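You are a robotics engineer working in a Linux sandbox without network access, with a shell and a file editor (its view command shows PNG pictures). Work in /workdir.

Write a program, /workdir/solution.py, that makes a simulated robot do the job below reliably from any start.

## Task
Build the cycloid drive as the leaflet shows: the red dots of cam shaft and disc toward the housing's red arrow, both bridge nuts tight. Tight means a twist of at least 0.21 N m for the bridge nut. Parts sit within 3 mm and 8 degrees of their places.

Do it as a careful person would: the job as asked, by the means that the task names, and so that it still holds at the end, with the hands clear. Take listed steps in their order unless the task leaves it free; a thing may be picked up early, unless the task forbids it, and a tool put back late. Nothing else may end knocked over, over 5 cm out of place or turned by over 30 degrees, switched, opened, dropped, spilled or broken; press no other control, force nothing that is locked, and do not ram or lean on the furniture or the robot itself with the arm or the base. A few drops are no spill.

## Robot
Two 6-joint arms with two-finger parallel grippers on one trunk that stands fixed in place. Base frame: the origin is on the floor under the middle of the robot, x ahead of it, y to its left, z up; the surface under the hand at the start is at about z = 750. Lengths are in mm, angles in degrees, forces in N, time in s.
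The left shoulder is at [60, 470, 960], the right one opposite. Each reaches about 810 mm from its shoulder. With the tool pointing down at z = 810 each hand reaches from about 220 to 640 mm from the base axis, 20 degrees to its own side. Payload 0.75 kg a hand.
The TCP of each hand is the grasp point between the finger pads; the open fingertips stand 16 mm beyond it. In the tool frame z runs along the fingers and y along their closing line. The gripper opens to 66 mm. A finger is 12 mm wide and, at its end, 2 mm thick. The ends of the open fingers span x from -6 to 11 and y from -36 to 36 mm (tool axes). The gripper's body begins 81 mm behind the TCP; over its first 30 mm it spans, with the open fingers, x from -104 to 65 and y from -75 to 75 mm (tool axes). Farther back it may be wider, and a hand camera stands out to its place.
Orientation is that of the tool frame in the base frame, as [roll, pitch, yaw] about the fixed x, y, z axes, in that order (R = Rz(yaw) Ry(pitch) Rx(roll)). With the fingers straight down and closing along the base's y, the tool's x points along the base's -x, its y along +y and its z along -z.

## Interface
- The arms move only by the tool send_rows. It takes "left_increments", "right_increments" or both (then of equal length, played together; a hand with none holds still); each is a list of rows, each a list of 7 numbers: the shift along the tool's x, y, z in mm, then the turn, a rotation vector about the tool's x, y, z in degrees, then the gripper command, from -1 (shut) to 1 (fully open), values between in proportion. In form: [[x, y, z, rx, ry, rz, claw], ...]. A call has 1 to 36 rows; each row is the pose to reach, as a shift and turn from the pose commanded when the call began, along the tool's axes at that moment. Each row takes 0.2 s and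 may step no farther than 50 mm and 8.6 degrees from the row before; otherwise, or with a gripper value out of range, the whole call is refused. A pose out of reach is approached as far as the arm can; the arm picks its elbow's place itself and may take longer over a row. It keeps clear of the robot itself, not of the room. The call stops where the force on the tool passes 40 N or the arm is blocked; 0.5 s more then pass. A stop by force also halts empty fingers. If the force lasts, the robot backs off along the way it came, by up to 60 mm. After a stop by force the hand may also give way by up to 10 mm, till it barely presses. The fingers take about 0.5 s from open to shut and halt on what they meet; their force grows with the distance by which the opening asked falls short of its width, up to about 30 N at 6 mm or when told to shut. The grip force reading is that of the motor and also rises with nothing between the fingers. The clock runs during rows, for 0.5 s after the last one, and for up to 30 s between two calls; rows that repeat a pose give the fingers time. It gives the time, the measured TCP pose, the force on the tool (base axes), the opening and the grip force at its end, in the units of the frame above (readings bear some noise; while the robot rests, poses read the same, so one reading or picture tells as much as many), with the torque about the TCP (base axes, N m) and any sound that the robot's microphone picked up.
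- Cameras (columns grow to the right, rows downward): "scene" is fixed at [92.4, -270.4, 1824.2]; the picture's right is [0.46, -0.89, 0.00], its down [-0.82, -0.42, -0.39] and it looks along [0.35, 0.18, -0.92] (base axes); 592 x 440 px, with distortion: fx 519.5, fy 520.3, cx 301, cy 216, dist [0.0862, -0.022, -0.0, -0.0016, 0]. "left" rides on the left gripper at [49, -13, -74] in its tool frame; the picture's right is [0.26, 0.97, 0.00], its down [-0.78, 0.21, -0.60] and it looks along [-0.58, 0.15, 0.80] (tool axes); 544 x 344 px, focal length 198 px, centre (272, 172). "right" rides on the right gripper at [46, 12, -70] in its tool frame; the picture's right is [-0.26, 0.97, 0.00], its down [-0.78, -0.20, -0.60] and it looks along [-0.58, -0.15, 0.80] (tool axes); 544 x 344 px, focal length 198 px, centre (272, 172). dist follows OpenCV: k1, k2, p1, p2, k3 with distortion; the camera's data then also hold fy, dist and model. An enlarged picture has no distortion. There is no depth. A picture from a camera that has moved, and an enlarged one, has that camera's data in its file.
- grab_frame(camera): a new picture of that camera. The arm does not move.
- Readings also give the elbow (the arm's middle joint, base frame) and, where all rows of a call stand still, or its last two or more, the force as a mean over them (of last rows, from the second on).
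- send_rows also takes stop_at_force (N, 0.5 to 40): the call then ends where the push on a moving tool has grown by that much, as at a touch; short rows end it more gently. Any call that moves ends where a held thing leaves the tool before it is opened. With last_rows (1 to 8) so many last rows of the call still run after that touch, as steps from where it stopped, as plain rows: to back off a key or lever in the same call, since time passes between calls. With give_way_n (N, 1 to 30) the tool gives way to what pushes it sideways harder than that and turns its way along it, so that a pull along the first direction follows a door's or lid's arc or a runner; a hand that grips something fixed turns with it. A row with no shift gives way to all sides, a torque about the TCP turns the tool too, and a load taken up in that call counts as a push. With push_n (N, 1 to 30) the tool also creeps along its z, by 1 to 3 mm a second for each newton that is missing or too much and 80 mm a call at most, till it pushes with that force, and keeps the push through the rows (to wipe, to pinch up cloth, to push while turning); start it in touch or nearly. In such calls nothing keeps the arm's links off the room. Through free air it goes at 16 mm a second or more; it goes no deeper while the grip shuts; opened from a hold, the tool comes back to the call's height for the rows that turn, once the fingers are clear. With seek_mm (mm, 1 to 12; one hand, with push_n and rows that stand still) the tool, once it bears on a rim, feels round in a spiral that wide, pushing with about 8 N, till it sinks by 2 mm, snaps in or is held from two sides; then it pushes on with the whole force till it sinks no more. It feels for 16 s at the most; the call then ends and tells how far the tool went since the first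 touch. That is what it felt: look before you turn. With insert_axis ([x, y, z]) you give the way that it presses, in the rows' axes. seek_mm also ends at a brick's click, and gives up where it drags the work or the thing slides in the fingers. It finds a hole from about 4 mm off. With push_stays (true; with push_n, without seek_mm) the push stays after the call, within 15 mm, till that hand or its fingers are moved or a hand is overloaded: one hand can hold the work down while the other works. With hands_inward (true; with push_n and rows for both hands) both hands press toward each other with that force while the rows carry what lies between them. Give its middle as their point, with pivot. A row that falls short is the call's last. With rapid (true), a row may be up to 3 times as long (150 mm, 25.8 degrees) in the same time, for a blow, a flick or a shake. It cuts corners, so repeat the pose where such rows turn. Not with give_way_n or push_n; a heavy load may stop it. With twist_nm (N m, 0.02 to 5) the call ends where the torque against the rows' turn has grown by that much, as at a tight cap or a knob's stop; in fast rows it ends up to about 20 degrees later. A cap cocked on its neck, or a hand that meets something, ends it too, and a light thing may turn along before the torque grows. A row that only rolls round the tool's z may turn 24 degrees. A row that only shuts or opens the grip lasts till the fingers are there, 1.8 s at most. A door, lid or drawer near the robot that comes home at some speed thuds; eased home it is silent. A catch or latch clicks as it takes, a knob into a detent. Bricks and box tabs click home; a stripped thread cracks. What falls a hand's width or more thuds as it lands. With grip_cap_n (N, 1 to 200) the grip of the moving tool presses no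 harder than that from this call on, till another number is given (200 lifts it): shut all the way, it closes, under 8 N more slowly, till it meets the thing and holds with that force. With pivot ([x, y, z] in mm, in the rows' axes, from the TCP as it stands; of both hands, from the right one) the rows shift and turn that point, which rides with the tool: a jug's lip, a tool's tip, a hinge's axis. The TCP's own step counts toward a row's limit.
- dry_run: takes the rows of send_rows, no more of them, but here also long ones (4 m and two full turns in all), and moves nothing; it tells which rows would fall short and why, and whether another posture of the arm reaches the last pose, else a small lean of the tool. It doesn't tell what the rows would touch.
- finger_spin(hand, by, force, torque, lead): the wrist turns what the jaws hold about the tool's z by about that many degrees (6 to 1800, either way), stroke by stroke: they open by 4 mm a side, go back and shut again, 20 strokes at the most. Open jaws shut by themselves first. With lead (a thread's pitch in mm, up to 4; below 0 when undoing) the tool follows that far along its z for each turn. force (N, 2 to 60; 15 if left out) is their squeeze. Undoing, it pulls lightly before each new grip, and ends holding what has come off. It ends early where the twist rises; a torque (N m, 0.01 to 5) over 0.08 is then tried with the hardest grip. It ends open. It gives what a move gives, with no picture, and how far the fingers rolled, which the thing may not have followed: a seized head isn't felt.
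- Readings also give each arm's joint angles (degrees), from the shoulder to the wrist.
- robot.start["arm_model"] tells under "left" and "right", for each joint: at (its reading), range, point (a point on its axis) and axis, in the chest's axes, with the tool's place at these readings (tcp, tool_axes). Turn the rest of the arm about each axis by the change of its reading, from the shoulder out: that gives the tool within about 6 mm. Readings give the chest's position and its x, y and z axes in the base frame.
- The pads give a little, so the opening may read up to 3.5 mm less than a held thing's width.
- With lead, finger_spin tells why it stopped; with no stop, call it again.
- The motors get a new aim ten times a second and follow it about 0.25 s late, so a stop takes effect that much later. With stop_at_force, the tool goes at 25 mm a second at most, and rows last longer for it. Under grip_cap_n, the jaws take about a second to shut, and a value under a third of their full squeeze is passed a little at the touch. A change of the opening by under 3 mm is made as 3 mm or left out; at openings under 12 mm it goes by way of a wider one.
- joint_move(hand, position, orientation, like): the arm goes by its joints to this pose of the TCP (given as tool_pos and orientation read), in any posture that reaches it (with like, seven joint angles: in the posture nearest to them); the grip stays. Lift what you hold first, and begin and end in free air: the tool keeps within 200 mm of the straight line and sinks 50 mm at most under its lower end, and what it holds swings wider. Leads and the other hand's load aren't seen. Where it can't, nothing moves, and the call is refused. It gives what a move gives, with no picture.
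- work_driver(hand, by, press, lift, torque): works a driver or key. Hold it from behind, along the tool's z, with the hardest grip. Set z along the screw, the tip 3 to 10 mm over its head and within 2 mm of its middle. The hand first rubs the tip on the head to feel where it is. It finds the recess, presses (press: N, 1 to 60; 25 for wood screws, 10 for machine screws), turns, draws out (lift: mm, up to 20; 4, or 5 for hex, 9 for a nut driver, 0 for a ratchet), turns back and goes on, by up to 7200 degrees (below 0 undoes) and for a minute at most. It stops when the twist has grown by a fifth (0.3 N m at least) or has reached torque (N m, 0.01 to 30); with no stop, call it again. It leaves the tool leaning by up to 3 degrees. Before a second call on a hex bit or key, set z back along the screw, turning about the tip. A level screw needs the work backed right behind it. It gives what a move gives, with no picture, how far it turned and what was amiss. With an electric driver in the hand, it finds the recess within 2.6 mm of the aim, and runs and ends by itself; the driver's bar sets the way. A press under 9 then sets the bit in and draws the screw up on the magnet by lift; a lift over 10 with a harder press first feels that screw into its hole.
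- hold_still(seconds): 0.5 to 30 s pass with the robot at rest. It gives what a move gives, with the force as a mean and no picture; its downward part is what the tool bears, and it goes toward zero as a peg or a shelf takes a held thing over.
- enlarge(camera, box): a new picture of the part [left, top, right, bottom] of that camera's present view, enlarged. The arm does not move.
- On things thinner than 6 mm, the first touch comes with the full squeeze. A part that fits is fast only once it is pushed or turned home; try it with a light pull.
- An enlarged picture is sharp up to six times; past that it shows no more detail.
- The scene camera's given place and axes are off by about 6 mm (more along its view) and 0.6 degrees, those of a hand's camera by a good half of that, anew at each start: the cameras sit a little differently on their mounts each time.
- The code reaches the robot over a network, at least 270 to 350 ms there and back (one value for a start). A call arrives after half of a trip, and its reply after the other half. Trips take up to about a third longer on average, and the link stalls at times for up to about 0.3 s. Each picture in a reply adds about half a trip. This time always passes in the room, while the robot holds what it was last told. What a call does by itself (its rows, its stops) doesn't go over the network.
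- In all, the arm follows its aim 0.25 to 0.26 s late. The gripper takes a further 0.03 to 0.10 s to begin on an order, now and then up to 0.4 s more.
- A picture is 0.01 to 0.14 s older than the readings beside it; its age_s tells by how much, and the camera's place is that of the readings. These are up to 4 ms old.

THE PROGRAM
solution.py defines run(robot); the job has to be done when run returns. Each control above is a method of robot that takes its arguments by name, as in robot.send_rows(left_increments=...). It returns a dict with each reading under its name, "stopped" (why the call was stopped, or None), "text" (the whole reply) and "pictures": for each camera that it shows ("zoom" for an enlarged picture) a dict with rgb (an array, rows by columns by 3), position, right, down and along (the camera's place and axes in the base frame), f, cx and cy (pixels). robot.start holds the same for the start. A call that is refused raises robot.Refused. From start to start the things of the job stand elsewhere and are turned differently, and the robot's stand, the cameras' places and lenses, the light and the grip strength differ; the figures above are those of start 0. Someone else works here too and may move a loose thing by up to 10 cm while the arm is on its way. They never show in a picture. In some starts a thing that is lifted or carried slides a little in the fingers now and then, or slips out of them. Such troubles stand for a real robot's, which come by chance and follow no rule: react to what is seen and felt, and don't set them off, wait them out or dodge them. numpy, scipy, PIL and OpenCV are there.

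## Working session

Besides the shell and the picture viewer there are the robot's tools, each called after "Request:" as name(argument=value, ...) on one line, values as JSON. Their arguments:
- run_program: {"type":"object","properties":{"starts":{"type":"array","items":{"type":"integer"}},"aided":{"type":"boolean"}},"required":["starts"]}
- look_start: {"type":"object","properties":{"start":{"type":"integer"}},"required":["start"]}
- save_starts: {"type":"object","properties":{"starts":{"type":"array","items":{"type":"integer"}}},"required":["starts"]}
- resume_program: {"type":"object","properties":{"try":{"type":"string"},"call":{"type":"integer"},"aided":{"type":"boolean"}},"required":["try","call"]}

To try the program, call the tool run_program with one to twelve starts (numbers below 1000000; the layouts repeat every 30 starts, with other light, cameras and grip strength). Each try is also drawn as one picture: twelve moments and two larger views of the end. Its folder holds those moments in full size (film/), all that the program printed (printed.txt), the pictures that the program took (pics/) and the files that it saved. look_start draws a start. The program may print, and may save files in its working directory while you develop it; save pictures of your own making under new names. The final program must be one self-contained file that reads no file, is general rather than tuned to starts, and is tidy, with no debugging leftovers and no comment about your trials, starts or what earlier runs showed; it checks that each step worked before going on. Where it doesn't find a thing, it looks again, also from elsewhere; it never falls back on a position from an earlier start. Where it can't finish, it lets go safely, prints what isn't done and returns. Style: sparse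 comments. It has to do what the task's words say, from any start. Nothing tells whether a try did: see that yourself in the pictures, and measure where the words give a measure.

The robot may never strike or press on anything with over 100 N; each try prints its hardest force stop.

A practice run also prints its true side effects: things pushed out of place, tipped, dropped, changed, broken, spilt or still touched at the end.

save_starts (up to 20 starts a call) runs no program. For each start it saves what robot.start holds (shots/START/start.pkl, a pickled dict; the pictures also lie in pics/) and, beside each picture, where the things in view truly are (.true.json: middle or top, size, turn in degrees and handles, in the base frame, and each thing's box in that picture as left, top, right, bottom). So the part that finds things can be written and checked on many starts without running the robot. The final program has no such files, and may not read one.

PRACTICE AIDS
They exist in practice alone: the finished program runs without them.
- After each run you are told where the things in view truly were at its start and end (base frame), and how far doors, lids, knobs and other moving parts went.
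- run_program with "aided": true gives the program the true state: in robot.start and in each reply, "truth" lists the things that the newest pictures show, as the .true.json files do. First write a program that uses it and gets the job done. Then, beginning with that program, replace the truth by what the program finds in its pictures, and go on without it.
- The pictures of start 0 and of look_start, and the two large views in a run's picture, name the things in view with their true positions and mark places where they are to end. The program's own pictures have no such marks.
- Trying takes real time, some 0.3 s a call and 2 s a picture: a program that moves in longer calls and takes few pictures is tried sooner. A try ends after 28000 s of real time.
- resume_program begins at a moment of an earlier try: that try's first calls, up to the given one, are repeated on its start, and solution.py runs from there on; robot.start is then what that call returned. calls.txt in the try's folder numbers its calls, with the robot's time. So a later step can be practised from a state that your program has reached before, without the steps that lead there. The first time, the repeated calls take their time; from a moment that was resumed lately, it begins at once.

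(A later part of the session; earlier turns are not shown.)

```bash
cd /workdir && cat src/50_room* src/60_bench* src/70_plan* src/90_run*
```

```text
# ---------------------------------------------------------------- room to move

CLUTTER = TABLE + 68


class Terrain:
    """The height of everything on the table, to tell where a hand may go."""

    ORIGIN, SIZE = np.array([60.0, -760.0]), (760, 1520)
    OWN_FRAME = (180.0, 875.0)
    LEAFLET_LEAN, LEAFLET_HEIGHT = 0.45, 270.0

    def __init__(self, bodies, leaflet=np.inf, sides=(-np.inf, np.inf)):
        x, y = (np.arange(count) + first for count, first in zip(self.SIZE, self.ORIGIN))
        self.heights = np.full(self.SIZE, TABLE, np.float32)
        self.heights[:, (y < sides[0]) | (y > sides[1])] = CLUTTER
        wall = TABLE + np.clip((x - leaflet) / self.LEAFLET_LEAN, 0, self.LEAFLET_HEIGHT)
        np.maximum(self.heights, wall[:, None], out=self.heights)
        self.heights[x < self.OWN_FRAME[0]] = self.OWN_FRAME[1]
        for shape, pose in bodies:
            for solid in shape.solids:
                self.paint(solid, pose)
        self.widened = {0: self.heights}

    def paint(self, solid, pose):
        corners = carry(pose, solid.corners)[:, :2] - self.ORIGIN
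        low = np.clip(np.floor(corners.min(0)), 0, self.SIZE).astype(int)
        high = np.clip(np.ceil(corners.max(0)) + 1, 0, self.SIZE).astype(int)
        x, y = np.ogrid[low[0]:high[0], low[1]:high[1]]
        planes = solid.planes @ inverse(pose)
        steep = np.where(np.abs(planes[:, 2]) < 1e-4, 1e-4, planes[:, 2])
        z = -((x[..., None] + self.ORIGIN[0]) * planes[:, 0] + (y[..., None] + self.ORIGIN[1]) * planes[:, 1]
              + planes[:, 3] - 0.3) / steep
        top, bottom = z[..., steep > 0].min(-1), z[..., steep < 0].max(-1)
        window = self.heights[low[0]:high[0], low[1]:high[1]]
        window[:] = np.where(top >= bottom, np.maximum(window, top - 0.3), window)

    def height(self, points, margin=0):
        """The greatest height within margin of each point."""
        if margin not in self.widened:
            kernel = cv2.getStructuringElement(cv2.MORPH_ELLIPSE if margin < 8 else cv2.MORPH_RECT,
                                               (2 * margin + 1,) * 2)
            self.widened[margin] = cv2.dilate(self.heights, kernel)
        cells = np.clip(np.rint(points[..., :2] - self.ORIGIN).astype(int), 0, np.array(self.SIZE) - 1)
        return self.widened[margin][cells[..., 0], cells[..., 1]]

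    def headroom(self, poses, points, margin, floor=TABLE):
        """For each pose, how far the lowest of these points stays above what is beneath it."""
        placed = np.swapaxes(poses[..., :3, :3] @ points.T, -1, -2) + poses[..., None, :3, 3]
        return (placed[..., 2] - np.maximum(self.height(placed, margin), floor)).min(-1)


def hull_points(arm):
    points = [finger_points(max(arm.opening, (arm.claw + 1) * FULL_OPENING / 2))[::2], BODY_POINTS]
    if arm.load:
        corners = arm.load.corners
        points += [corners[::len(corners) // 80 + 1], carry(arm.load.pose, arm.load.shape.points[::4])]
    return np.concatenate(points)


def raised(arm, pose, rise):
    """The joints for the pose that much higher, drawn in where it would be out of reach."""
    pose = shift(Z * rise) @ pose
    inward = unit((arm.linkage.shoulder - pose[:3, 3]) * [1, 1, 0])
    for pull in range(0, 100, 2):
        joints = arm.joints_for(shift(inward * pull) @ pose)
        if joints[2] >= LOWEST[2] - 5 * DEG and joints[1] <= HIGHEST[1] + DEG:
            break
    return np.clip(joints, LOWEST - 5 * DEG, HIGHEST + 3 * DEG)


def travel(arm, terrain, goal):
    """Goes straight up, across above anything that may stand on the table, and down to the goal's joints."""
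    points, ends = hull_points(arm), (arm.tool, arm.pose_at(goal))
    lows = np.array([carry(pose, points)[:, 2].min() for pose in ends])
    options = []
    for level in CLUTTER + np.array([25, 40, 55, 75, 100, 130, 165, 200]):
        rises = np.maximum(level - lows, 0)
        first, last = (raised(arm, pose, rise) for pose, rise in zip(ends, rises))
        poses = arm.pose_at(first + np.linspace(0, 1, 40)[:, None] * (last - first))
        options.append((min(terrain.headroom(poses, points, 15, CLUTTER).min(), 18), -level, *rises))
        if options[-1][0] == 18:
            break
    up, down = max(options)[2:]
    legs = [(raised(arm, ends[0], rise), pace) for rise, pace in ((15, 8), (45, 20), (up, 35)) if 1 < rise <= up]
    legs += [(raised(arm, ends[1], rise), pace) for rise, pace in ((down, 45), (30, 30)) if 1 < rise <= down]
    arm.go(*zip(*legs, (goal, 20 if down > 1 else 45)))


def viewpoint(arm, terrain, point, distance, way):
    """Joints from which the camera sees the point from about that far, and about along way."""
    swing = heading(point - arm.linkage.shoulder)
    yaw, tilt, reach = (v.ravel() for v in np.meshgrid(
        swing + np.arange(-165, 166, 15) * DEG, np.arange(-30, 51, 10) * DEG, (1, 1.2, 1.5, 2)))
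    lens = arm.mount[:3, 3]
    ray = unit(np.array([30 if way[2] < -0.55 else -70, 0, TIP]) - lens)
    axes = pointing_down(yaw, tilt)
    poses = compose(axes, point - axes @ lens - (axes @ ray) * (distance * reach)[:, None])
    joints = arm.joints_for(poses)
    cost = (np.arccos(np.clip(axes @ ray @ way, -1, 1)) / (10 * DEG) + 4 * (reach - 1)
            + np.abs(joints - arm.joints).max(1) / (90 * DEG) + np.abs(joints[:, 3]) / (60 * DEG))
    cost += 1e3 * (arm.leeway(joints) < 0) + 1e3 * (terrain.headroom(poses, hull_points(arm), 15, CLUTTER) < 18)
    return joints[cost.argmin()] if cost.min() < 1e3 else None


def slanted(bearing, angle):
    """The way of a look toward bearing, by angle off straight down."""
    return polar(np.sin(angle), bearing, -np.cos(angle))


def box_around(point, reach, low=0.0, high=0.0):
    return point + lattice((-reach, reach), (-reach, reach), (low, high))


# ---------------------------------------------------------------- what is on the table

KIT = {BRIDGE: 1, DISC: 1, FLANGE: 1, NUT: 2, BUSH: 1, STAND: 1, SHAFT: 1, PIN: 9}


class Unfinished(Exception):
    """The job can't go on."""


class Bench:
    """Where everything is, and the looking that it takes to know it.

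    Loose things have poses in the room, fitted ones in the housing's frame.
    """

    def __init__(self, robot):
        self.arms = [Arm(robot, "left"), Arm(robot, "right")]
        self.busy = None
        self.housing, self.mats, self.loose, self.fitted = None, [], [], []
        self.sightings, self.rails, self.extent = [], [], None

    def assembly(self, pose=None, without=None):
        pose = self.housing.pose if pose is None else pose
        return [Thing(part.kind, pose @ part.pose) for part in self.fitted if part is not without]

    def things(self, without=None):
        fixed = [self.housing] + self.assembly(without=without) if self.housing else []
        return fixed + [thing for thing in self.loose if thing is not without]

    def bodies(self, without=None):
        return [thing.body for thing in self.things(without)]

    def ground(self):
        return Terrain([thing.body for thing in self.mats + [self.housing]])

    def terrain(self, without=None):
        if self.extent is None:
            return Terrain([], 505)
        corners = np.concatenate([self.extent] + [thing.corners for thing in self.mats + self.things()])
        low, high = self.extent = np.array([corners.min(0), corners.max(0)])
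        bodies = [mat.body for mat in self.mats] + self.rails + self.bodies(without)
        return Terrain(bodies, high[0] + 15, (low[1] - 90, high[1] + 90))

    def nearest(self, point):
        return min(self.arms, key=lambda arm: norm(point - arm.linkage.shoulder))

    def rest_joints(self, arm):
        return arm.joints_for(compose(pointing_down(0.0, 0.0), np.array([320, 480 * arm.sign, 985])))

    def use(self, arm):
        """Makes way for this arm by parking the other."""
        if self.busy not in (None, arm):
            travel(self.busy, self.terrain(), self.rest_joints(self.busy))
        self.busy = arm

    def face(self, arm, point, distance, bearing, slant):
        """Brings the camera before the point, if it can. The bearing counts from the arm's own direction."""
        self.use(arm)
        if not arm.load:
            arm.set_opening(FULL_OPENING)
        terrain, way = self.terrain(), slanted(heading(point - arm.linkage.shoulder) + bearing * DEG, slant * DEG)
        joints = viewpoint(arm, terrain, point, distance, way)
        if joints is not None:
            travel(arm, terrain, joints)
        return joints is not None

    def look(self, arm, point, distance, bearing, slant, reach):
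        """A view of what is within reach of the point, or None."""
        return arm.picture(box_around(point, reach)) if self.face(arm, point, distance, bearing, slant) else None

    def sweep(self, area, bearings):
        """Views that together show the area once from each bearing."""
        views, points = [], ground_points(*area, 20) + Z * MAT_HEIGHT
        owners = np.array([self.nearest(point).sign for point in points])
        for arm in sorted(self.arms, key=lambda other: other is not self.busy):
            for bearing in bearings:
                left = points[owners == arm.sign]
                while len(left):
                    near = np.linalg.norm(left[:, None] - left, axis=2) < 100
                    if near.sum(1).max() < 6:
                        break
                    gain = near @ near.sum(1) ** -1.0 - np.linalg.norm(left - arm.tool[:3, 3], axis=1) / 2000
                    centre = left[near[gain.argmax()]].mean(0)
                    view = self.look(arm, centre, 260, bearing, 25, 85)
                    done = np.linalg.norm(left - centre, axis=1) <= np.linalg.norm(left - centre, axis=1).min() + 30
                    if view:
                        views.append(view)
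                        done |= view.shows(left, border=25) & view.shows(left + Z * 40, border=15)
                    left = left[~done]
        return views

    def calibrate_camera(self, arm):
        for point in (320, 480), (380, 400), (300, 300):
            self.look(arm, np.array([point[0], point[1] * arm.sign, TABLE]), 300, 0, 10, 200)
            arm.open_to(40)
            fit = search_fingers(arm.picture(carry(arm.tool, box_around(np.zeros(3), 34, -12, TIP))))
            if fit and fit.score > 0.45:
                self.sightings.append(Sighting(fit, None, (0.3, 0.2 * DEG)))
                adjust(self.sightings)
                return

    def find_housing(self):
        points = ground_points(*WORKSPACE + 60, 120) + Z * PLATE
        for point in sorted(points, key=lambda p: norm(p - [370, -70, TABLE])):
            view = self.look(self.nearest(point), point, 290, 0, 10, 110)
            fit = view and search_housing(view, point, 130)
            if fit and fit.score > 0.55 and fit.share > 0.4:
                self.housing = Thing(HOUSING, upright(fit.pose, TABLE))
                self.sightings.append(Sighting(fit, self.housing, (0.5, 0.15 * DEG)))
                adjust(self.sightings)
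                return
        raise Unfinished("the housing was not found")

    def calibrate_arm(self, arm):
        """Learns the arm's errors from views of the housing from all around."""
        count = 0
        for bearing, slant, distance in ((0, 20, 240), (70, 30, 190), (140, 25, 190), (-140, 25, 190),
                                         (-70, 40, 190), (0, 50, 200), (0, 5, 160)):
            centre = self.housing.pose[:3, 3] + Z * PLATE
            view = self.look(arm, centre, distance, bearing, slant, 65 if count else 90)
            fit = view and search_housing(view, centre, 60 if count < 3 else 24)
            if fit and fit.score > 0.55 and fit.share > 0.4:
                self.sightings.append(Sighting(fit, self.housing, (0.5, 0.15 * DEG)))
                adjust(self.sightings)
                count += 1
        return count >= 4

    def survey(self):
        for arm in self.arms:
            arm.jump(self.rest_joints(arm))
        for arm in self.arms:
            self.calibrate_camera(arm)
        self.find_housing()
        for arm in self.arms[::-1]:
            if not self.calibrate_arm(arm):
                self.find_housing()
                self.calibrate_arm(arm)
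        views = self.sweep(WORKSPACE, (50, -50))
        self.mats = search_mats(views)
        for mat in self.mats:
            for view in views:
                if view.shows(carry(mat.pose, mat.shape.points)).mean() > 0.15:
                    sharpen(mat, view, [self.housing.body], 5, (1.5, 0.3 * DEG))
            mat.pose = upright(mat.pose, TABLE)
        for kind in KIT:
            self.collect(kind, views, WORKSPACE, TABLE + MAT_HEIGHT + 1)
        self.extent = self.housing.corners

    def sight_housing(self, arm, reach):
        """The housing's pose as the arm's camera sees it from where it is; None if it has been moved."""
        view = arm.picture(box_around(self.housing.pose[:3, 3] + Z * PLATE, reach))
        seen = Thing(HOUSING, self.housing.pose, np.array([3, 3, 0.8]), np.array([0.3, 0.3, 1.5]) * DEG)
        if sharpen(seen, view, [part.body for part in self.assembly()], 7, least=0.5).score <= 0.5:
            return self.follow_housing(arm)
        self.housing.pose = upright(seen.pose, TABLE)
        return seen.pose

    def follow_housing(self, arm):
        was = self.housing.pose
        for bearing in (0, 70, -70, 140):
            view = self.look(arm, was[:3, 3] + Z * PLATE, 280, bearing, 20, 170)
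            if not view:
                continue
            found, fits = [], []
            for pose in (was @ turn(Z * yaw) for yaw in np.arange(-60, 61, 4) * DEG):
                found += match(view, HOUSING.shape, [pose], grid(120, 3), 3, [p.body for p in self.assembly(pose)])
            for _, pose in sorted(found, key=lambda item: -item[0])[:6]:
                seen = Thing(HOUSING, pose, np.array([5, 5, 1]), np.array([0.3, 0.3, 4]) * DEG)
                fits.append(sharpen(seen, view, [part.body for part in self.assembly(pose)], 6))
            best = max(fits, key=lambda fit: fit.score * min(1, 4 * fit.share), default=None)
            if best and best.score > 0.55 and best.share > 0.15:
                self.housing.pose = upright(best.pose, TABLE)
                return
        raise Unfinished("the housing was lost from sight")

    def missing(self, kind):
        held = [arm.load for arm in self.arms if arm.load]
        return KIT[kind] - sum(thing.kind is kind for thing in self.loose + self.fitted + held)

    def collect(self, kind, views, area, ceiling):
        """Adds the missing parts of a kind that these views show, with a closer look where in doubt."""
        ground, count = self.ground(), self.missing(kind)
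        for thing in search_parts(kind, count, views, ground, self.things(), area, ceiling)[:count + 2]:
            plain = thing.score > 0.62 and ground.height(thing.middle) <= TABLE + MAT_HEIGHT + 1
            if self.missing(kind) and thing.score > 0.38 and (plain or self.study(thing)):
                settle(thing, ground)
                self.loose.append(thing)

    def study(self, thing):
        """Looks closely from two sides, and tells whether the thing is there."""
        arm, others, kind = self.nearest(thing.middle), self.bodies(thing), thing.kind
        views = []
        for bearing in (60, -60, 0, 130):
            view = len(views) < 2 and self.look(arm, thing.middle, 170, bearing, 30, kind.span / 2 + 8)
            if view and view.shows(thing.corners, others).mean() > 0.6:
                views.append(view)
        if not views or scrutinise(thing, views, others) < 0.48:
            return False
        settle(thing, self.ground())
        if kind is FLANGE:
            views = [self.look(arm, thing.pose[:3, 3] + Z * 15, 220, bearing, 62, 42) for bearing in (-45, 0, 45)]
            align_flange(thing, [view for view in views if view], others)
        return True

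    def search_near(self, kind, point):
        area = np.array([np.maximum(point[:2] - 135, WORKSPACE[0] - 30), np.minimum(point[:2] + 135, WORKSPACE[1] + 70)])
        self.collect(kind, self.sweep(area, (45, -45)), area, TABLE + PLATE + 1)

    def search(self, kind):
        count = self.missing(kind)
        for area, bearings in ((WORKSPACE + [[0], [50]], (100, 0)), (WORKSPACE, (-100, 30))):
            self.collect(kind, self.sweep(area, bearings), area, TABLE + PLATE + 1)
            if self.missing(kind) < count:
                return
        raise Unfinished(f"a {kind.name} was not found")

    def free_spots(self, thing):
        """Level places with room to put the thing down, well within the part of the table that is in use."""
        terrain, room = self.terrain(thing), int(thing.kind.span / 2 + 18)
        corners = np.concatenate([other.corners[:, :2] for other in self.mats + [self.housing]])
        planes, points = ConvexHull(corners).equations, ground_points(*WORKSPACE, 10)
        points[:, 2] = terrain.height(points)
        rim = points[:, None] + polar(room - 6, np.arange(12) * np.pi / 6)
        points = points[((points[:, :2] @ planes[:, :2].T + planes[:, 2]).max(1) < -15)
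                        & (terrain.height(points, room) - terrain.height(rim).min(1) < 1)
                        & (points[:, 2] < TABLE + MAT_HEIGHT + 1)]
        spots = []
        while len(points) and len(spots) < 24:
            spots.append(points[np.linalg.norm(points - self.housing.pose[:3, 3], axis=1).argmin()])
            points = points[np.linalg.norm(points - spots[-1], axis=1) > 45]
        return spots


# ---------------------------------------------------------------- choosing grips

TILTS = np.array([0, 7, -7, 14, -14, 21, -21, 30, -30, 38, -38, 45, -45, 52, -52, 70, -70, 90, -90]) * DEG
SPINS = np.arange(24) * 15 * DEG
SNUG, ROOMY = 7.0, 16.0
NOTCH = 7.5 * DEG


def holds(kind, phase=0.0):
    """Tool poses in the part's frame that hold it, by tilt and spin."""
    tilts = TILTS[np.abs(TILTS) < (91 if kind.rolls else 31) * DEG, None]
    axes = pointing_down(phase + SPINS, tilts)
    pad = np.zeros((len(tilts), 1, 3, 1))
    pad[..., 0, 0] = 0 if kind is NUT else PAD_X
    pad[..., 2, 0] = TIP - np.interp(np.abs(tilts), (45 * DEG, 90 * DEG), (0.7, 3.5))
    return compose(axes, Z * kind.level - (axes @ pad)[..., 0])


def tilt_of(holds):
    return np.arccos(np.clip(-holds[..., 2, 2], -1, 1))


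def strain(arm, terrain, tools, width, rise):
    """How ill each tool pose suits the arm and the room; infinite where it can't be taken from rise above."""
    joints = arm.joints_for(tools)
    leeway = np.minimum(arm.leeway(joints), arm.leeway(arm.joints_for(shift(Z * rise) @ tools)) + 3 * DEG)
    cost, good = np.full(leeway.shape, np.inf), (leeway > 0) & (tilt_of(tools) < 56 * DEG)
    tools, joints, leeway = tools[good], joints[good], leeway[good]
    snug, roomy, body = (terrain.headroom(tools, points, margin) for points, margin in (
        (finger_points(width + SNUG), 1), (finger_points(width + ROOMY), 4), (BODY_POINTS, 12)))
    cost[good] = (np.where((snug > 0.3) & (body > 4), 0, np.inf) + 3 * (roomy < 0.3) + 2 * (body < 14)
                  + 2 * np.maximum(1 - leeway / (8 * DEG), 0) + (tilt_of(tools) / (35 * DEG)) ** 2
                  + np.abs(joints[:, 3]) / (90 * DEG) + np.abs(joints[:, 5]) / (240 * DEG))
    return cost


def best_turn(terrain, thing, angle, arms, grips):
    """The arm and the hold that turn the thing well toward that angle in one grip, and the turns on the way."""
    turns = np.array([turn(Z * spin) for spin in np.linspace(0, angle, int(abs(angle) / NOTCH) + 2)])
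    repeats, options = (len(turns) - 1) / np.arange(1, len(turns)), []
    for rank, arm in enumerate(arms):
        cost = strain(arm, terrain, thing.pose @ turns[:, None] @ grips, thing.kind.width, 25)
        cost = np.maximum.accumulate(cost)[1:] + (tilt_of(grips) / (12 * DEG)) ** 2 + 4 * repeats[:, None] + rank
        last, hold = np.unravel_index(cost.argmin(), cost.shape)
        options.append((cost.min(), arm, grips[hold], turns[:last + 2]))
    cost, *best = min(options, key=lambda item: item[0])
    if cost == np.inf:
        raise Unfinished(f"no grip can turn the {thing.kind.name}")
    return best


class Seat:
    """A part's final pose in the housing's frame, and the heights above it at which the part meets others."""

    def __init__(self, position, yaw, gates):
        self.pose, self.gates = standing(position + Z * PLATE, yaw), gates


class Plan:
    """The least strain with which each grip brings a part to a seat, by way of stops where it is put down."""

    def __init__(self, bench, thing, seats, detours):
        self.bench, self.kind, self.terrain = bench, thing.kind, bench.terrain(thing)
        kind, up = thing.kind, thing.pose[2, :3]
        self.holds = holds(kind, heading(up) if kind is SHAFT and norm(up[:2]) > 0.5 else 0.0)
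        self.rise, self.housing = seats[0].gates[0] + 14, bench.housing.pose
        stops = [(self.housing @ seat.pose, 0, seat) for seat in seats]
        if detours:
            spots = bench.free_spots(thing)
            stops += [(shift(spot), 25 if kind is SHAFT else 4, None) for spot in spots]
            if kind.rolls and abs(up[2]) < 0.7:
                flat = turn(Y * np.pi / 2) @ shift(-kind.middle)
                flat = shift(-Z * carry(flat, kind.corners)[:, 2].min()) @ flat
                stops += [(standing(spot, yaw) @ flat, 8, None) for spot in spots[::3] for yaw in SPINS[::3]]
        nodes = []
        for pose, fee, seat in stops:
            table = self.table(self.terrain, pose, self.rise if seat else 20)
            if seat and kind is NUT:
                table = np.max([np.roll(table, k, -1) for k in range(6)], 0)
            for k, spin in enumerate(SPINS):
                wrong = abs(wrap(spin, kind.period)) if kind.period else 0
                value = np.inf if not seat else 0 if wrong < DEG else 3 + wrong if kind is SHAFT else np.inf
                if not seat or value < np.inf:
                    nodes.append((pose @ turn(Z * spin), np.roll(table, -k, -1), fee, value, seat))
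        self.poses, costs, self.fees, self.values, self.seats = (np.array(column) for column in zip(*nodes))
        self.seated = np.array([seat is not None for seat in self.seats])
        awkward = self.seated[:, None, None, None] * (tilt_of(self.holds) / kind.slant) ** 2
        for _ in range(3 if detours else 1):
            self.onward = (costs + awkward + (self.fees + self.values)[:, None, None, None]).min(0)
            self.values = np.where(self.seated, self.values, (costs + self.onward).min((1, 2, 3)))

    def table(self, terrain, pose, rise):
        cost = np.array([strain(arm, terrain, pose @ self.holds, self.kind.width, rise) for arm in self.bench.arms])
        if self.kind is BRIDGE:
            cost[..., np.abs(np.cos(SPINS)) > 0.01] = np.inf
        return cost

    def best_grip(self, thing):
        """The cost, the arm and the hold for picking the thing up, and the thing's pose with the end up that suits."""
        terrain, poses, options = self.bench.terrain(thing), [thing.pose], []
        if self.kind.reversible:
            poses.append(thing.pose @ shift(2 * self.kind.middle) @ turn(X * np.pi))
        for pose in poses:
            if self.kind.reversible and abs(pose[2, 2]) < 0.7:
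                pose = pose @ turn(Z * heading(pose[2, :3]))
            cost = self.table(terrain, pose, 20) + self.onward
            side, *hold = np.unravel_index(cost.argmin(), cost.shape)
            options.append((cost.min(), self.bench.arms[side], self.holds[tuple(hold)], pose))
        return min(options, key=lambda item: item[0])

    def best_stop(self, arm, aside=False):
        """Where to take what the arm holds: a pose, and its seat if it is one. Aside, any free spot will do."""
        hold = inverse(arm.load.pose)
        cost = self.fees + self.values + self.seated * (tilt_of(hold) / self.kind.slant) ** 2
        if aside:
            cost = np.where(self.seated, np.inf, self.fees.astype(float))
        for which, rise in ((self.seated, self.rise), (~self.seated, 20)):
            cost[which] += strain(arm, self.terrain, self.poses[which] @ hold, self.kind.width, rise)
        best = cost.argmin()
        if cost[best] == np.inf:
            raise Unfinished(f"the {self.kind.name} can't be put anywhere")
        return self.poses[best], self.seats[best]


def run(robot):
    fitter = Fitter(robot)
    steps = [("finding the parts", fitter.bench.survey), ("the ring pins", fitter.fit_pins),
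             ("the cam shaft", fitter.fit_shaft), ("the bush", fitter.fit_bush), ("the disc", fitter.fit_disc),
             ("the flange", fitter.fit_flange), ("the bridge", fitter.fit_bridge), ("the nuts", fitter.fit_nuts)]
    stops = 0
    while steps:
        try:
            steps[0][1]()
            steps.pop(0)
        except (Stopped, Slipped, Unfinished, robot.Refused) as trouble:
            stops += 1
            if stops > 4 or isinstance(trouble, Unfinished):
                print(f"Not done: {', '.join(name for name, _ in steps)}; {trouble}.")
                break
    fitter.withdraw()
    if not steps:
        print("The drive is built and both nuts are tight.")
```

```bash
cd /workdir && cat trace.py t7.py t8.py build.py; cat src/20_parts*
```

```text
# ======== development harness ========
import sys, os, pickle, time, traceback
sys.path.insert(0,'/workdir')
np.set_printoptions(precision=2,suppress=True,linewidth=220)
LOG=open('trace.txt','w'); NOW=[0.0,0]; NK=[0]; TRUTH=[None]; KEEP=[False]
U=np.r_[1,1,1,DEG,DEG,DEG]
def say(*a): print(f'{NOW[0]:6.0f} #{NOW[1]}',*a,file=LOG,flush=True)
class Rec2:
    def __init__(s,robot):
        s._r=robot; s.start=robot.start; s.Refused=robot.Refused
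        if 'left' not in s.start.get('pictures',{}) or 'right' not in s.start['pictures']: s.start=pickle.load(open('/workdir/shots/0/start.pkl','rb'))
    def __getattr__(s,name):
        def f(**kw):
            NOW[1]+=1
            r=getattr(s._r,name)(**kw); NOW[0]=r.get('time_s',NOW[0])
            tr={t['name']:t for t in r.get('truth',[]) or []}
            if 'drive housing' in tr: TRUTH[0]={n.split()[-1]:round(float(wrap((tr[n]['yaw']-tr['drive housing']['yaw'])*DEG)/DEG)) for n in('cam shaft','lobed disc','output flange') if n in tr}
            if r.get('stopped'): say('STOPPED',name,r['stopped'])
            return r
        return f
def keep(view,items,name):
    im=np.clip(255*(view.rgb/230.)**.7,0,255).astype(np.uint8)
    for sh,T,oth in items:
        P,_,_=view.contour(sh,T,oth)
        for u in view.project(P): cv2.circle(im,tuple(int(round(a*16)) for a in u),8,(0,255,0),-1,cv2.LINE_AA,4)
    cv2.imwrite(f'k{NK[0]:03d}_{name}.jpg',im[...,::-1]); NK[0]+=1
_sharpen=sharpen
def sharpen(thing,view,others=(),*a,**k):
    was=thing.pose; f=_sharpen(thing,view,others,*a,**k); who=sys._getframe(1).f_code.co_name
    if who not in('search_parts','scrutinise','survey','<listcomp>'):
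        say(f'  see {who} {thing.kind.name} k{NK[0]} sc {f.score:.2f} sh {f.share:.2f} d',gap(was,thing.pose)/U); keep(view,[(thing.shape,f.pose,others)],who)
    return f
_scr=scrutinise
def scrutinise(thing,views,others):
    was=thing.pose; s=_scr(thing,views,others); say(f'  study {thing.kind.name} k{NK[0]} n{len(views)} sc {s:.2f}',thing.middle,'lean',round(lean(thing.pose)/DEG,1),'d',gap(was,thing.pose)/U)
    for v in views: keep(v,[(thing.shape,_sharpen(Thing(thing.kind,thing.pose,1.5,.2*DEG),v,others).pose,others)],'study')
    return s
_af=align_flange
def align_flange(fl,views,others):
    t=_af(fl,views,others); say('  flange yaw',round(yaw_of(fl.pose)/DEG,1),f'k{NK[0]}',np.round(t[::6]),t.max().round())
    for v in views:
        p=_sharpen(Thing(FLANGE,fl.pose,2,.2*DEG),v,others).pose; keep(v,[(flange_pins(),p,[(Shape().rod(36,17.3,22.3),p)])],'flange')
def wrapm(cls,name,fmt):
    f=getattr(cls,name)
    def g(*a,**k):
        try: r=f(*a,**k)
        except Exception as e: say(' ',name,'raised',repr(e)); raise
        say(' ',name,*fmt(r,*a,**k)); return r
    setattr(cls,name,g)
def st(a): return f"F{np.array(a.reply[a.side+'_ft_force']).round()} op{a.opening}"
def off(a,target):
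    p=inverse(target)@a.tool@a.load.pose; return np.r_[(a.tool@a.load.pose)[:3,3]-target[:3,3],lean(p)/DEG,yaw_of(p)/DEG]
wrapm(Arm,'steer',lambda r,a,*x,**k:(r,st(a)))
wrapm(Hands,'enter',lambda r,s,a,t,g,d=0:(r,g,off(a,t)))
wrapm(Hands,'wiggle',lambda r,s,a:(st(a),))
wrapm(Hands,'press',lambda r,s,a,t:(r,off(a,t),st(a)))
wrapm(Hands,'mesh',lambda r,s,a,t:(r,off(a,t),st(a)))
wrapm(Hands,'start_thread',lambda r,s,a,t,u:(r,len(u),off(a,t),st(a)))
wrapm(Hands,'stroke',lambda r,s,a,q:(r,len(q),a.reply[a.side+'_ft_torque'],'z',round(a.tool[2,3]-TABLE-PLATE-NUT_LEVEL-TIP,1),st(a)))
wrapm(Arm,'twist_felt',lambda r,a,n:(n,round(r,2),round((a.aim-a.joints)[5]/DEG,1)))
wrapm(Hands,'screw_down',lambda r,s,n:(r,))
wrapm(Hands,'insert',lambda r,s,a,p,seat:(r is not None,st(a)))
wrapm(Hands,'grip',lambda r,s,a,t,h,p=None:(a.side,t.kind.name,t.middle.round(),'lean',round(lean(t.pose)/DEG),'tilt',round(float(tilt_of(h))/DEG),None if r is None else gap(a.tool,r@h)/U,st(a)))
wrapm(Hands,'inspect',lambda r,s,a:(r,carry(a.load.pose,Z*a.load.kind.level),a.load.pose[:3,2]))
wrapm(Hands,'set_down',lambda r,s,a,p,blind=0:(p[:3,3],round(lean(p)/DEG),blind))
wrapm(Hands,'measure',lambda r,s,p,h=None:(r,p.kind.name,'yaw',round(yaw_of(p.pose)/DEG,1),TRUTH[0] if p.kind is not PIN else ''))
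wrapm(Hands,'twist',lambda r,s,p,an:(round(an/DEG),))
wrapm(Fitter,'install',lambda r,s,k,seats:('DONE',k.name,f'cpu {time.process_time():.0f}'))
wrapm(Fitter,'take_off',lambda r,s,p:())
wrapm(Bench,'follow_housing',lambda r,s,a:(s.housing.pose[:3,3],yaw_of(s.housing.pose)/DEG))
wrapm(Bench,'search_near',lambda r,s,k,p:(k.name,p))
wrapm(Plan,'best_stop',lambda r,s,a,aside=0:(a.side,'seat' if r[1] else 'spot',r[0][:3,3].round(),round(lean(r[0])/DEG)))
wrapm(Bench,'sweep',lambda r,*a:(len(r),'views'))
wrapm(Bench,'search',lambda r,s,k:(k.name,))
wrapm(Bench,'calibrate_arm',lambda r,s,a:(a.side,r,len(s.sightings),a.errors[:6]/DEG))
wrapm(Bench,'collect',lambda r,s,k,*a:(k.name,[(*t.middle.round().astype(int).tolist(),round(lean(t.pose)/DEG),round(float(getattr(t,'score',0)),2)) for t in s.loose if t.kind is k]))
KINDS={k.name:k for k in (HOUSING,MAT,STAND,PIN,SHAFT,BUSH,DISC,FLANGE,BRIDGE,NUT)}
def dump(f,name):
    b=f.bench; P=lambda L:[(t.kind.name,t.pose) for t in L]
    pickle.dump(dict(call=NOW[1],housing=b.housing.pose,mats=P(b.mats),loose=P(b.loose),fitted=P(b.fitted),extent=b.extent,busy=b.busy.side,rails=[p for _,p in b.rails],
        arms={a.side:dict(errors=a.errors,aim=a.aim,ways=a.ways,claw=a.claw,given_mount=a.given_mount,joints=a.joints,load=a.load and (a.load.kind.name,a.load.pose),wide=(a.wide.focal,a.wide.centre)) for a in b.arms}),open(f'state_{name}.pkl','wb'))
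    say('STATE',name)
def restore(b,path):
    d=pickle.load(open(path,'rb')); NOW[1]=d['call']; T=lambda L:[Thing(KINDS[n],p) for n,p in L]
    b.housing=Thing(HOUSING,d['housing']); b.mats=T(d['mats']); b.loose=T(d['loose']); b.fitted=T(d['fitted']); b.extent=d['extent']; b.rails=[(Shape().slab(32,60,-RAILS,0),p) for p in d['rails']]
    for a in b.arms:
        e=dict(d['arms'][a.side]); w=e.pop('wide'); a.wide=View(Image(np.zeros((344,544,3),np.uint8)),*w,np.eye(4)); a.__dict__.update(e); a.load=a.load and Thing(KINDS[a.load[0]],a.load[1])
        if a.side==d['busy']: b.busy=a
    for a in b.arms: a.read(a.robot.hold_still(seconds=0.5))
    return d
def truth(r,*names):
    return [(t['name'][-6:],t['centre'],t['yaw'],t['tilt'],{k:v for k,v in t.items() if k not in('name','centre','yaw','tilt','size','foot_top_z','box')}) for t in r.get('truth',[]) if any(n in t['name'] for n in names)]

def staged(name):
    f=getattr(Fitter,name)
    def g(s): f(s); dump(s,name[4:])
    setattr(Fitter,name,g)
for n in ('pins','shaft','bush','disc','flange','bridge','nuts'): staged('fit_'+n)
_ft=Fitter.fetch
def fetch(s,kind,seats): dump(s,f'f{NOW[1]}'); return _ft(s,kind,seats)
Fitter.fetch=fetch
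_run=run
def run(robot):
    try: _run(Rec2(robot))
    except Exception: say(traceback.format_exc()); print('CRASH',traceback.format_exc()[-300:])
def resume(robot,path,*names):
    f=Fitter(Rec2(robot)); restore(f.bench,path)
    try:
        for n in names: getattr(f,'fit_'+n)()
        f.withdraw()
    except Exception: say(traceback.format_exc()); print('FAILED',traceback.format_exc()[-300:])
def run(robot): resume(robot,'/workdir/runs/018_start18/state_bridge.pkl','nuts')
def run(robot):
    R=Rec2(robot); f=Fitter(R); b=f.bench; restore(b,'/workdir/runs/020_start18/state_started.pkl'); arm=b.busy
    target=pickle.load(open('/workdir/runs/020_start18/target.pkl','rb'))
    J=np.r_[0,0,0,0,0,DEG]
    def show(tag):
        txt=[l for l in arm.reply['text'].split('\n') if not l.startswith(('left','right','chest','time'))]
        r=R.enlarge(camera=arm.side,box=[100,60,480,300]); 
        say(tag,off(arm,target)[:3],'j5',round(arm.joints[5]/DEG,1),'aim',round(arm.aim[5]/DEG,1),st(arm),arm.reply[arm.side+'_grasp_force'],'T',arm.reply[arm.side+'_ft_torque'],[t[1:3] for t in truth(r,'nut','housing') if t[1][2]>780],txt)
    def roll(to,step,**o):
        n=int(abs(to-arm.aim[5]/DEG)/step)+1; d=to-arm.aim[5]/DEG
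        why=arm.play(np.outer(np.r_[np.arange(1,n+1)/n,1,1],[0,0,0,0,0,d]),**o); arm.aim=arm.aim+J*d
        return why
    try:
        arm.aim=arm.aim.copy(); arm.send(arm.stride(arm.aim,arm.aim+np.r_[0,.8*DEG,0,0,0,0],5))
        for k in range(9):
            roll(-150,22); arm.open_to(28); 
            why=roll(150,12,twist_nm=0.1); show('stroke')
            if why: break
            arm.open_to(42)
        arm.read(R.hold_still(seconds=1)); show('held')
        arm.open_to(42); show('opened'); arm.aim=arm.joints.copy(); roll(-50,22); show('back'); arm.open_to(0); show('gripped')
        for k in range(14):
            why=roll(arm.aim[5]/DEG+(1 if k<8 else 3),2); show('step')
        arm.open_to(42); show('opened')
    except Exception:
        say(traceback.format_exc()); print('FAILED',traceback.format_exc()[-200:])
import glob,sys
s=''.join(open(f).read() for f in sorted(glob.glob('/workdir/src/*.py')))
open('/workdir/lib.py','w').write(s)
if sys.argv[1:]!=['-']:
    open('/workdir/solution.py','w').write(s+''.join(open(f).read() for f in sys.argv[1:]))


# ---------------------------------------------------------------- parts

TABLE = 750.0
MAT_SIDE, MAT_HEIGHT, RAILS = 240.0, 8.0, 7.0
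PLATE = 25.8
RING = polar(45.0, np.arange(9) * 40 * DEG)
POSTS = np.array([(0, 68.0, 0), (0, -68.0, 0)])
ECCENTRIC = 3.0
BRIDGE_LEVEL, NUT_LEVEL, STUD = 26.3, 36.3, 45.35


class Kind:
    """What all parts of one sort share.

    period: the turn about z after which it looks the same, 0 for any.
    width, level: the width between the fingers, and the height at which their tips hold it.
    slant: a tilt of the hand that is still fine for fitting it.
    marks: points that are red.
    detail: the most pixels to a mm at which its outline is smooth.
    """

    def __init__(self, name, shape, period=0.0, width=0.0, level=0.0, slant=10 * DEG, marks=(), stain=None,
                 rolls=False, reversible=False, detail=30.0):
        self.name, self.shape, self.period = name, shape, period
        self.width, self.level, self.slant = width, level, slant
        self.marks = np.array(marks, float).reshape(-1, 3)
        self.stain, self.rolls, self.reversible, self.detail = stain, rolls, reversible, detail
        self.corners = np.concatenate([solid.corners for solid in shape.solids])
        self.height = self.corners[:, 2].max()
        self.radius = np.linalg.norm(self.corners[:, :2], axis=1).max()
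        self.middle = Z * self.height / 2
        self.span = 2 * np.linalg.norm(self.corners - self.middle, axis=1).max()


def housing_shape():
    shape = Shape(2.0).slab(64, 82, 12, PLATE)
    shape.solids.append(block((-66, -85, 0), (66, 85, 12)))
    shape.circle(5.17, PLATE)
    for hole in RING:
        shape.circle(6.17, PLATE, hole)
    for post in POSTS:
        shape.rod(7.5, PLATE, PLATE + BRIDGE_LEVEL, post, rims=(False, True))
        shape.rod(3.0, PLATE + BRIDGE_LEVEL, PLATE + STUD, post, chamfers=(0, 1.05), rims=(False, True))
    return shape.polygon(np.array([(53.55, 0, 0), (63, 6, 0), (63, -6, 0)]) + Z * (PLATE + 0.25))


def shaft_shape():
    shape = Shape(1.2).rod(5, 0, 8.9, chamfers=(1.2, 0), rims=(True, False))
    shape.rod(9, 8.9, 28.7, (ECCENTRIC, 0), chamfers=(0, 1.15))
    shape.rod(5, 28.7, 55.6, chamfers=(0, 1.2), rims=(False, True)).circle(2.3, 28.8, (7.95, 0))
    bar = Shape(0.6).polygon(np.array([(0, 0.95, 55.7), (3.7, 0.95, 55.7), (3.7, -0.95, 55.7), (0, -0.95, 55.7)]))
    return shape.edge(bar.points, bar.tangents)


def disc_shape():
    t = np.arange(150) * 2 * np.pi / 150
    tangent = unit(polar(45, t + np.pi / 2) - polar(9 * ECCENTRIC, 9 * t + np.pi / 2))
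    profile = polar(45, t) - polar(ECCENTRIC, 9 * t) - 6.65 * np.cross(tangent, Z)
    shape = Shape(2.0).edge(profile + Z * 8.1, tangent).rod(19.4, 8.1, 20, rims=(False, True))
    shape.solids.append(Solid([p + Z * z for p in profile[::3] for z in (0, 8.1)]))
    for hole in polar(29.1, (22.5 + 90 * np.arange(4)) * DEG):
        shape.circle(6.65, 8.1, hole)
    return shape.circle(15.4, 20).circle(3.35, 8.2, (29.5, -2.65)).circle(5.25, 8.2, (29.5, -2.65))


def flange_shape():
    shape = Shape(2.0).rod(36, 17.3, 22.3).rod(14, 22.3, 42.5, rims=(False, True)).circle(5.43, 42.5)
    shape.solids += flange_pins().solids
    return shape


def flange_pins():
    shape = Shape(0.7)
    for pin in polar(29.1, (22.5 + 90 * np.arange(4)) * DEG):
        shape.rod(3.0, 0, 17.3, pin, chamfers=(0.8, 0), rims=(False, False))
    return shape


def bridge_shape():
    shape = Shape(2.0).slab(22.6, 80, 0, 10).circle(14.7, 10)
    for post in POSTS:
        shape.circle(3.6, 10, post)
    return shape


def nut_shape():
    shape = Shape(1.5).rod(15.05, 4.7, 15).circle(3.05, 15)
    shape.solids += Shape().rod(7.5, 0, 4.7).solids
    return shape


def mat_shape():
    return Shape(6.0).slab(MAT_SIDE / 2, MAT_SIDE / 2, 0, MAT_HEIGHT)


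HOUSING = Kind("housing", housing_shape(), 2 * np.pi, marks=[(60, 0, PLATE + 0.3)])
MAT = Kind("mat", mat_shape(), np.pi / 2)
STAND = Kind("stand", Shape(1.5).rod(15, 0, 6).circle(6, 6), stain="dark")
PIN = Kind("ring pin", Shape(1.2).rod(6, 0, 26, chamfers=(1.2, 1.2)), 0, 12, 13, 14 * DEG,
           rolls=True, reversible=True)
SHAFT = Kind("cam shaft", shaft_shape(), 2 * np.pi, 10, 41, 20 * DEG, [(7.95, 0, 28.9), (2, 0, 55.8)], "dark",
             rolls=True)
BUSH = Kind("bush", Shape(1.5).rod(15, 0, 19.2).circle(9.45, 19.2).circle(9.45, 0), 0, 30, 9, 14 * DEG,
            stain="warm", rolls=True, reversible=True)
DISC = Kind("lobed disc", disc_shape(), 2 * np.pi, 38.8, 13, marks=[(29.5, -2.65, 8.3)], stain="warm")
FLANGE = Kind("output flange", flange_shape(), np.pi / 2, 28, 29)
BRIDGE = Kind("bridge plate", bridge_shape(), np.pi, 45.2, 3, stain="blue")
NUT = Kind("bridge nut", nut_shape(), 0, 30.5, 7, 4 * DEG, stain="warm", detail=1.6)


class Thing:
    """A part, with its pose and the covariance of a nudge from that pose."""

    def __init__(self, kind, pose, place=3.0, angle=3 * DEG):
        self.kind, self.shape, self.pose = kind, kind.shape, pose
        self.doubt(place, angle)

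    def doubt(self, place, angle):
        self.spread = np.diag(np.r_[np.ones(3) * place, np.ones(3) * angle] ** 2)

    def turn_by(self, vector):
        self.pose = shift(self.middle) @ turn(vector) @ shift(-self.middle) @ self.pose

    def learn(self, firmness, pull):
        self.spread = np.linalg.inv(np.linalg.inv(self.spread) + firmness)
        self.pose = nudge(self.pose, self.spread @ pull)

    @property
    def middle(self):
        return carry(self.pose, self.kind.middle)

    @property
    def corners(self):
        return carry(self.pose, self.kind.corners)

    @property
    def body(self):
        return self.shape, self.pose


# ---------------------------------------------------------------- the hand

TIP = 16.0
PAD_X = 3.3
FINGER_SECTIONS = [(TIP, -1.7, 8.3, 0.0, 1.7), (-15, -12.3, 14.8, 3.15, 14.9), (-33, -18, 27, 5, 24),
                   (-50, -18, 30, 5, 26), (-81, -18, 20, 5, 26)]


def finger_corners(section, side, opening):
    z, back, front, inner, outer = section
    return np.array([(x, side * (opening / 2 + y), z)
                     for x, y in ((back, inner), (front, inner), (front, outer), (back, outer))])


def finger_solids(opening):
    shape = Shape()
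    for side in (1, -1):
        rings = [finger_corners(section, side, opening) for section in FINGER_SECTIONS]
        shape.solids += [Solid(np.concatenate(part)) for part in (rings[:2], rings[1:3], rings[2:])]
    return shape


def finger_edges(opening):
    shape = Shape(1.0)
    for side in (1, -1):
        tip, root = (finger_corners(section, side, opening) for section in FINGER_SECTIONS[:2])
        shape.line(tip[0], tip[1]).line(tip[0], root[0]).line(tip[2], root[2])
    return shape


def finger_points(opening):
    points = []
    for side in (1, -1):
        rings = np.array([finger_corners(section, side, opening) for section in FINGER_SECTIONS])
        rings = np.concatenate([rings, (rings + np.roll(rings, 1, 1)) / 2], 1)
        for low, high, count in zip(rings, rings[1:], (6, 2, 2, 2)):
            points += [low + (high - low) * k / count for k in range(count)]
    return np.concatenate(points)


def lattice(xs, ys, zs):
    return np.array(list(itertools.product(xs, ys, zs)), float)


BODY_POINTS = np.concatenate([
    lattice((-25, 25), np.linspace(-75, 75, 7), (-81, -110)),
    lattice((40, 68), (-28, 0, 28), (-68, -95)),
    lattice((-104, -80, -55), (-32, 0, 32), (-85,)),
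    lattice((-120,), (-32, 0, 32), (-105, -130, -155)),
    lattice((-35, 35), (-35, 35), (-140, -170, -200, -230)),
])
```

```bash
cd /workdir && grep -n "stroke\|twist_felt\|screw_down\|grip " runs/022_start18/trace.txt | head -120
```

```text
3:  1228 #39   see grip bridge nut k2 sc 0.85 sh 1.00 d [-0.01  0.34  0.13  0.16 -0.65 -0.  ]
6:  1235 #43   grip left bridge nut [488. 297. 766.] lean 0 tilt 0 [-0.89 -0.35 -0.85 -0.17  0.17  0.14] F[-2.  1.  3.] op29.6
16:  1270 #58   see grip bridge nut k6 sc 0.84 sh 1.00 d [ 1.18  0.61 -0.59  0.22 -0.48  0.  ]
20:  1278 #63   grip right bridge nut [330.  10. 758.] lean 0 tilt 0 [ 0.57  0.55  2.57 -0.06 -0.24  0.34] F[-3. -4.  0.] op29.6
37:  1335 #85   see grip bridge nut k13 sc 0.86 sh 1.00 d [-0.1  -0.33 -0.56 -0.43 -0.22 -0.  ]
40:  1342 #89   grip left bridge nut [506. 232. 766.] lean 0 tilt 14 [-0.47  0.91 -0.92  0.67  0.09 -0.29] F[-2.  1.  2.] op29.2
50:  1377 #104   see grip bridge nut k17 sc 0.86 sh 1.00 d [ 0.65  0.29 -0.61  0.18 -0.38  0.  ]
53:  1384 #108   grip right bridge nut [331.   9. 758.] lean 0 tilt 0 [-0.22 -0.96 -0.15 -0.09 -0.14  0.01] F[-2. -5.  2.] op29.2
83:  1477 #143   see grip bridge nut k24 sc 0.88 sh 1.00 d [ 0.34  0.05  0.63 -0.72  0.35 -0.  ]
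86:  1484 #147   grip right bridge nut [ 352. -104.  825.] lean 0 tilt 0 [-0.05 -0.39 -0.88  0.75 -0.33 -0.16] F[-1. -1.  4.] op29.2
87:  1485 #148   twist_felt 1 0.07 0.7
88:  1498 #150   stroke False 41 [0.07, -0.22, 0.06] z 12.2 F[-2. -2.  3.] op29.2
89:  1514 #155   twist_felt 1 0.04 0.6
90:  1527 #157   stroke False 41 [-0.18, 0.16, 0.01] z 9.3 F[-0.  0. -0.] op29.2
91:  1542 #162   twist_felt 1 0.08 0.6
92:  1554 #164   stroke False 41 [-0.2, 0.16, 0.07] z 11.0 F[-4. -5.  9.] op29.2
93:  1569 #169   twist_felt 1 0.07 0.6
94:  1583 #171   stroke False 41 [-0.28, 0.18, 0.08] z 5.9 F[ 2.  2. -6.] op29.2
95:  1598 #176   twist_felt 1 0.01 0.6
96:  1610 #178   stroke False 41 [0.0, -0.24, 0.11] z 7.4 F[ -0.  -0. -13.] op28.5
97:  1626 #183   twist_felt 1 0.06 0.6
98:  1639 #185   stroke False 41 [0.08, -0.03, 0.06] z 3.5 F[ -2.  -1. -16.] op29.2
99:  1654 #190   twist_felt 1 0.15 0.7
100:  1656 #191   twist_felt 1 0.11 0.8
101:  1657 #192   twist_felt 1 0.07 0.8
103:  1662 #194   twist_felt 1 0.37 3.0
104:  1666 #197   twist_felt 4 0.3 3.0
105:  1667 #198   twist_felt 1 0.16 2.2
106:  1668 #199   twist_felt 1 0.57 4.2
107:  1672 #202   twist_felt 4 0.44 4.2
108:  1672 #202   stroke True 41 [-0.25, 0.02, 0.57] z 5.1 F[ -2.  -0. -18.] op29.2
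120:  1684 #212   screw_down True
121:  1690 #214   see grip bridge nut k34 sc 0.83 sh 1.00 d [ 1.27 -0.1   1.12 -0.3   0.46 -0.  ]
124:  1696 #218   grip right bridge nut [479. -67. 825.] lean 0 tilt 0 [ 1.16  0.05 -1.05  0.67 -0.59  0.33] F[-9. -9.  0.] op29.2
125:  1698 #219   twist_felt 1 0.03 0.4
126:  1709 #221   stroke False 41 [-0.11, 0.42, 0.0] z 12.4 F[-1.  0.  8.] op29.2
127:  1725 #226   twist_felt 1 0.09 0.4
129:  1734 #228   twist_felt 1 0.07 1.0
130:  1739 #229   stroke False 41 [0.13, -0.03, 0.04] z 11.5 F[-13. -11.  -2.] op29.2
131:  1755 #234   twist_felt 1 0.06 1.1
132:  1765 #236   stroke False 41 [-0.07, 0.16, 0.03] z 9.4 F[-4. -4. -3.] op29.2
133:  1781 #241   twist_felt 1 -0.05 0.5
134:  1794 #243   stroke False 41 [-0.12, 0.19, -0.01] z 17.3 F[2. 2. 2.] op0.0
135:  1809 #248   twist_felt 1 0.08 0.7
136:  1820 #250   stroke False 41 [-0.11, 0.26, 0.0] z 13.2 F[6. 7. 2.] op29.2
137:  1835 #255   twist_felt 1 0.03 0.7
138:  1850 #257   stroke False 41 [-0.09, 0.18, -0.02] z 16.6 F[2. 2. 3.] op0.0
139:  1866 #262   twist_felt 1 0.05 0.8
140:  1876 #264   stroke False 41 [-0.16, 0.08, 0.07] z 13.0 F[6. 7. 3.] op29.2
141:  1892 #269   twist_felt 1 0.0 0.7
142:  1902 #271   stroke False 41 [-0.1, 0.18, -0.05] z 15.7 F[ 1. -1.  0.] op0.0
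143:  1917 #276   twist_felt 1 0.06 0.8
145:  1922 #278   twist_felt 1 0.05 1.0
146:  1930 #279   stroke False 41 [-0.06, 0.41, 0.02] z 10.5 F[-3. -2.  0.] op30.0
147:  1945 #284   twist_felt 1 0.04 1.1
149:  1950 #286   twist_felt 1 0.15 2.2
150:  1952 #287   twist_felt 1 0.2 2.5
151:  1953 #288   twist_felt 1 0.38 3.3
152:  1957 #291   twist_felt 4 0.26 3.3
153:  1959 #292   twist_felt 1 0.44 4.0
154:  1963 #295   twist_felt 4 0.32 4.0
155:  1964 #296   twist_felt 1 0.54 4.5
156:  1968 #299   twist_felt 4 0.41 4.5
157:  1968 #299   stroke True 41 [-0.09, -0.25, 0.54] z 6.9 F[  8.   8. -10.] op29.2
161:  1974 #305   screw_down True
162:  1980 #307   see grip bridge nut k37 sc 0.86 sh 1.00 d [ 0.94  0.51  0.91 -0.09  0.25  0.  ]
165:  1988 #311   grip right bridge nut [348. -98. 820.] lean 0 tilt 0 [ 0.63 -0.28 -0.09  0.51 -0.5  -0.09] F[-2. -2.  4.] op29.2
166:  1989 #312   twist_felt 1 0.44 3.2
167:  1993 #315   twist_felt 4 0.39 3.2
168:  1993 #315   stroke True 41 [-0.34, 0.1, 0.44] z 7.3 F[ 6.  8. -1.] op29.2
172:  1999 #321   screw_down True
```

```bash
cd /workdir && grep -n "start_thread\|enter\|STOPPED\|measure" runs/022_start18/trace.txt | head -40; grep -n "start_thread" runs/02[01]*/trace.txt | head; cat runs/022_start18/printed.txt | head -20
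```

```text
29:  1298 #71   enter True 9.050000000000004 [ 0.51 -0.07  5.28  0.35 -0.17]
30:  1312 #74   start_thread True 42 [-1.63  0.27  5.71  0.35 60.4 ] F[  5.   5. -15.] op29.2
33:  1316 #78   see measure bridge nut k10 sc 0.85 sh 1.00 d [ 0.02  0.2   1.04 -1.09 -0.04  0.  ]
34:  1316 #78   measure True bridge nut yaw -89.6 {'shaft': -12, 'disc': 0, 'flange': 90}
64:  1407 #118   enter False 9.050000000000004 [ 3.46  2.32  8.76  0.52 -0.62]
65:  1420 #121   start_thread False 42 [ 7.75 -6.8  14.77  0.45 59.46] F[ 4.  6. -4.] op29.2
76:  1448 #133   enter True 9.050000000000004 [-0.73 -0.14  5.97  0.61 -0.34]
77:  1462 #136   start_thread True 42 [-1.1  -2.8   5.31  0.77 60.69] F[  2.   1. -19.] op29.2
80:  1466 #140   see measure bridge nut k23 sc 0.87 sh 1.00 d [-0.24  0.3   0.49 -1.02  0.62 -0.04]
81:  1466 #140   measure True bridge nut yaw -104.3 {'shaft': -12, 'disc': 0, 'flange': 90}
102:  1660 #193 STOPPED send_rows stopped in row 10 (right hand): the torque grew by the amount asked; the commanded pose is now the measured one
118:  1684 #212   see measure bridge nut k33 sc 0.84 sh 1.00 d [ 0.22  0.08  1.53  1.92 -1.56  0.18]
119:  1684 #212   measure True bridge nut yaw -104.2 {'shaft': -11, 'disc': 1, 'flange': 90}
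128:  1732 #227 STOPPED send_rows stopped in row 20 (right hand): the torque grew by the amount asked; the commanded pose is now the measured one
144:  1920 #277 STOPPED send_rows stopped in row 6 (right hand): the torque grew by the amount asked; the commanded pose is now the measured one
148:  1948 #285 STOPPED send_rows stopped in row 12 (right hand): the torque grew by the amount asked; the commanded pose is now the measured one
159:  1974 #305   see measure bridge nut k36 sc 0.81 sh 1.00 d [-0.18 -0.25  0.99  1.01 -0.22 -0.04]
160:  1974 #305   measure True bridge nut yaw -89.6 {'shaft': -11, 'disc': 1, 'flange': 90}
170:  1999 #321   see measure bridge nut k39 sc 0.86 sh 1.00 d [0.43 0.03 1.19 0.05 0.26 0.  ]
171:  1999 #321   measure True bridge nut yaw -104.2 {'shaft': -11, 'disc': 1, 'flange': 91}
```

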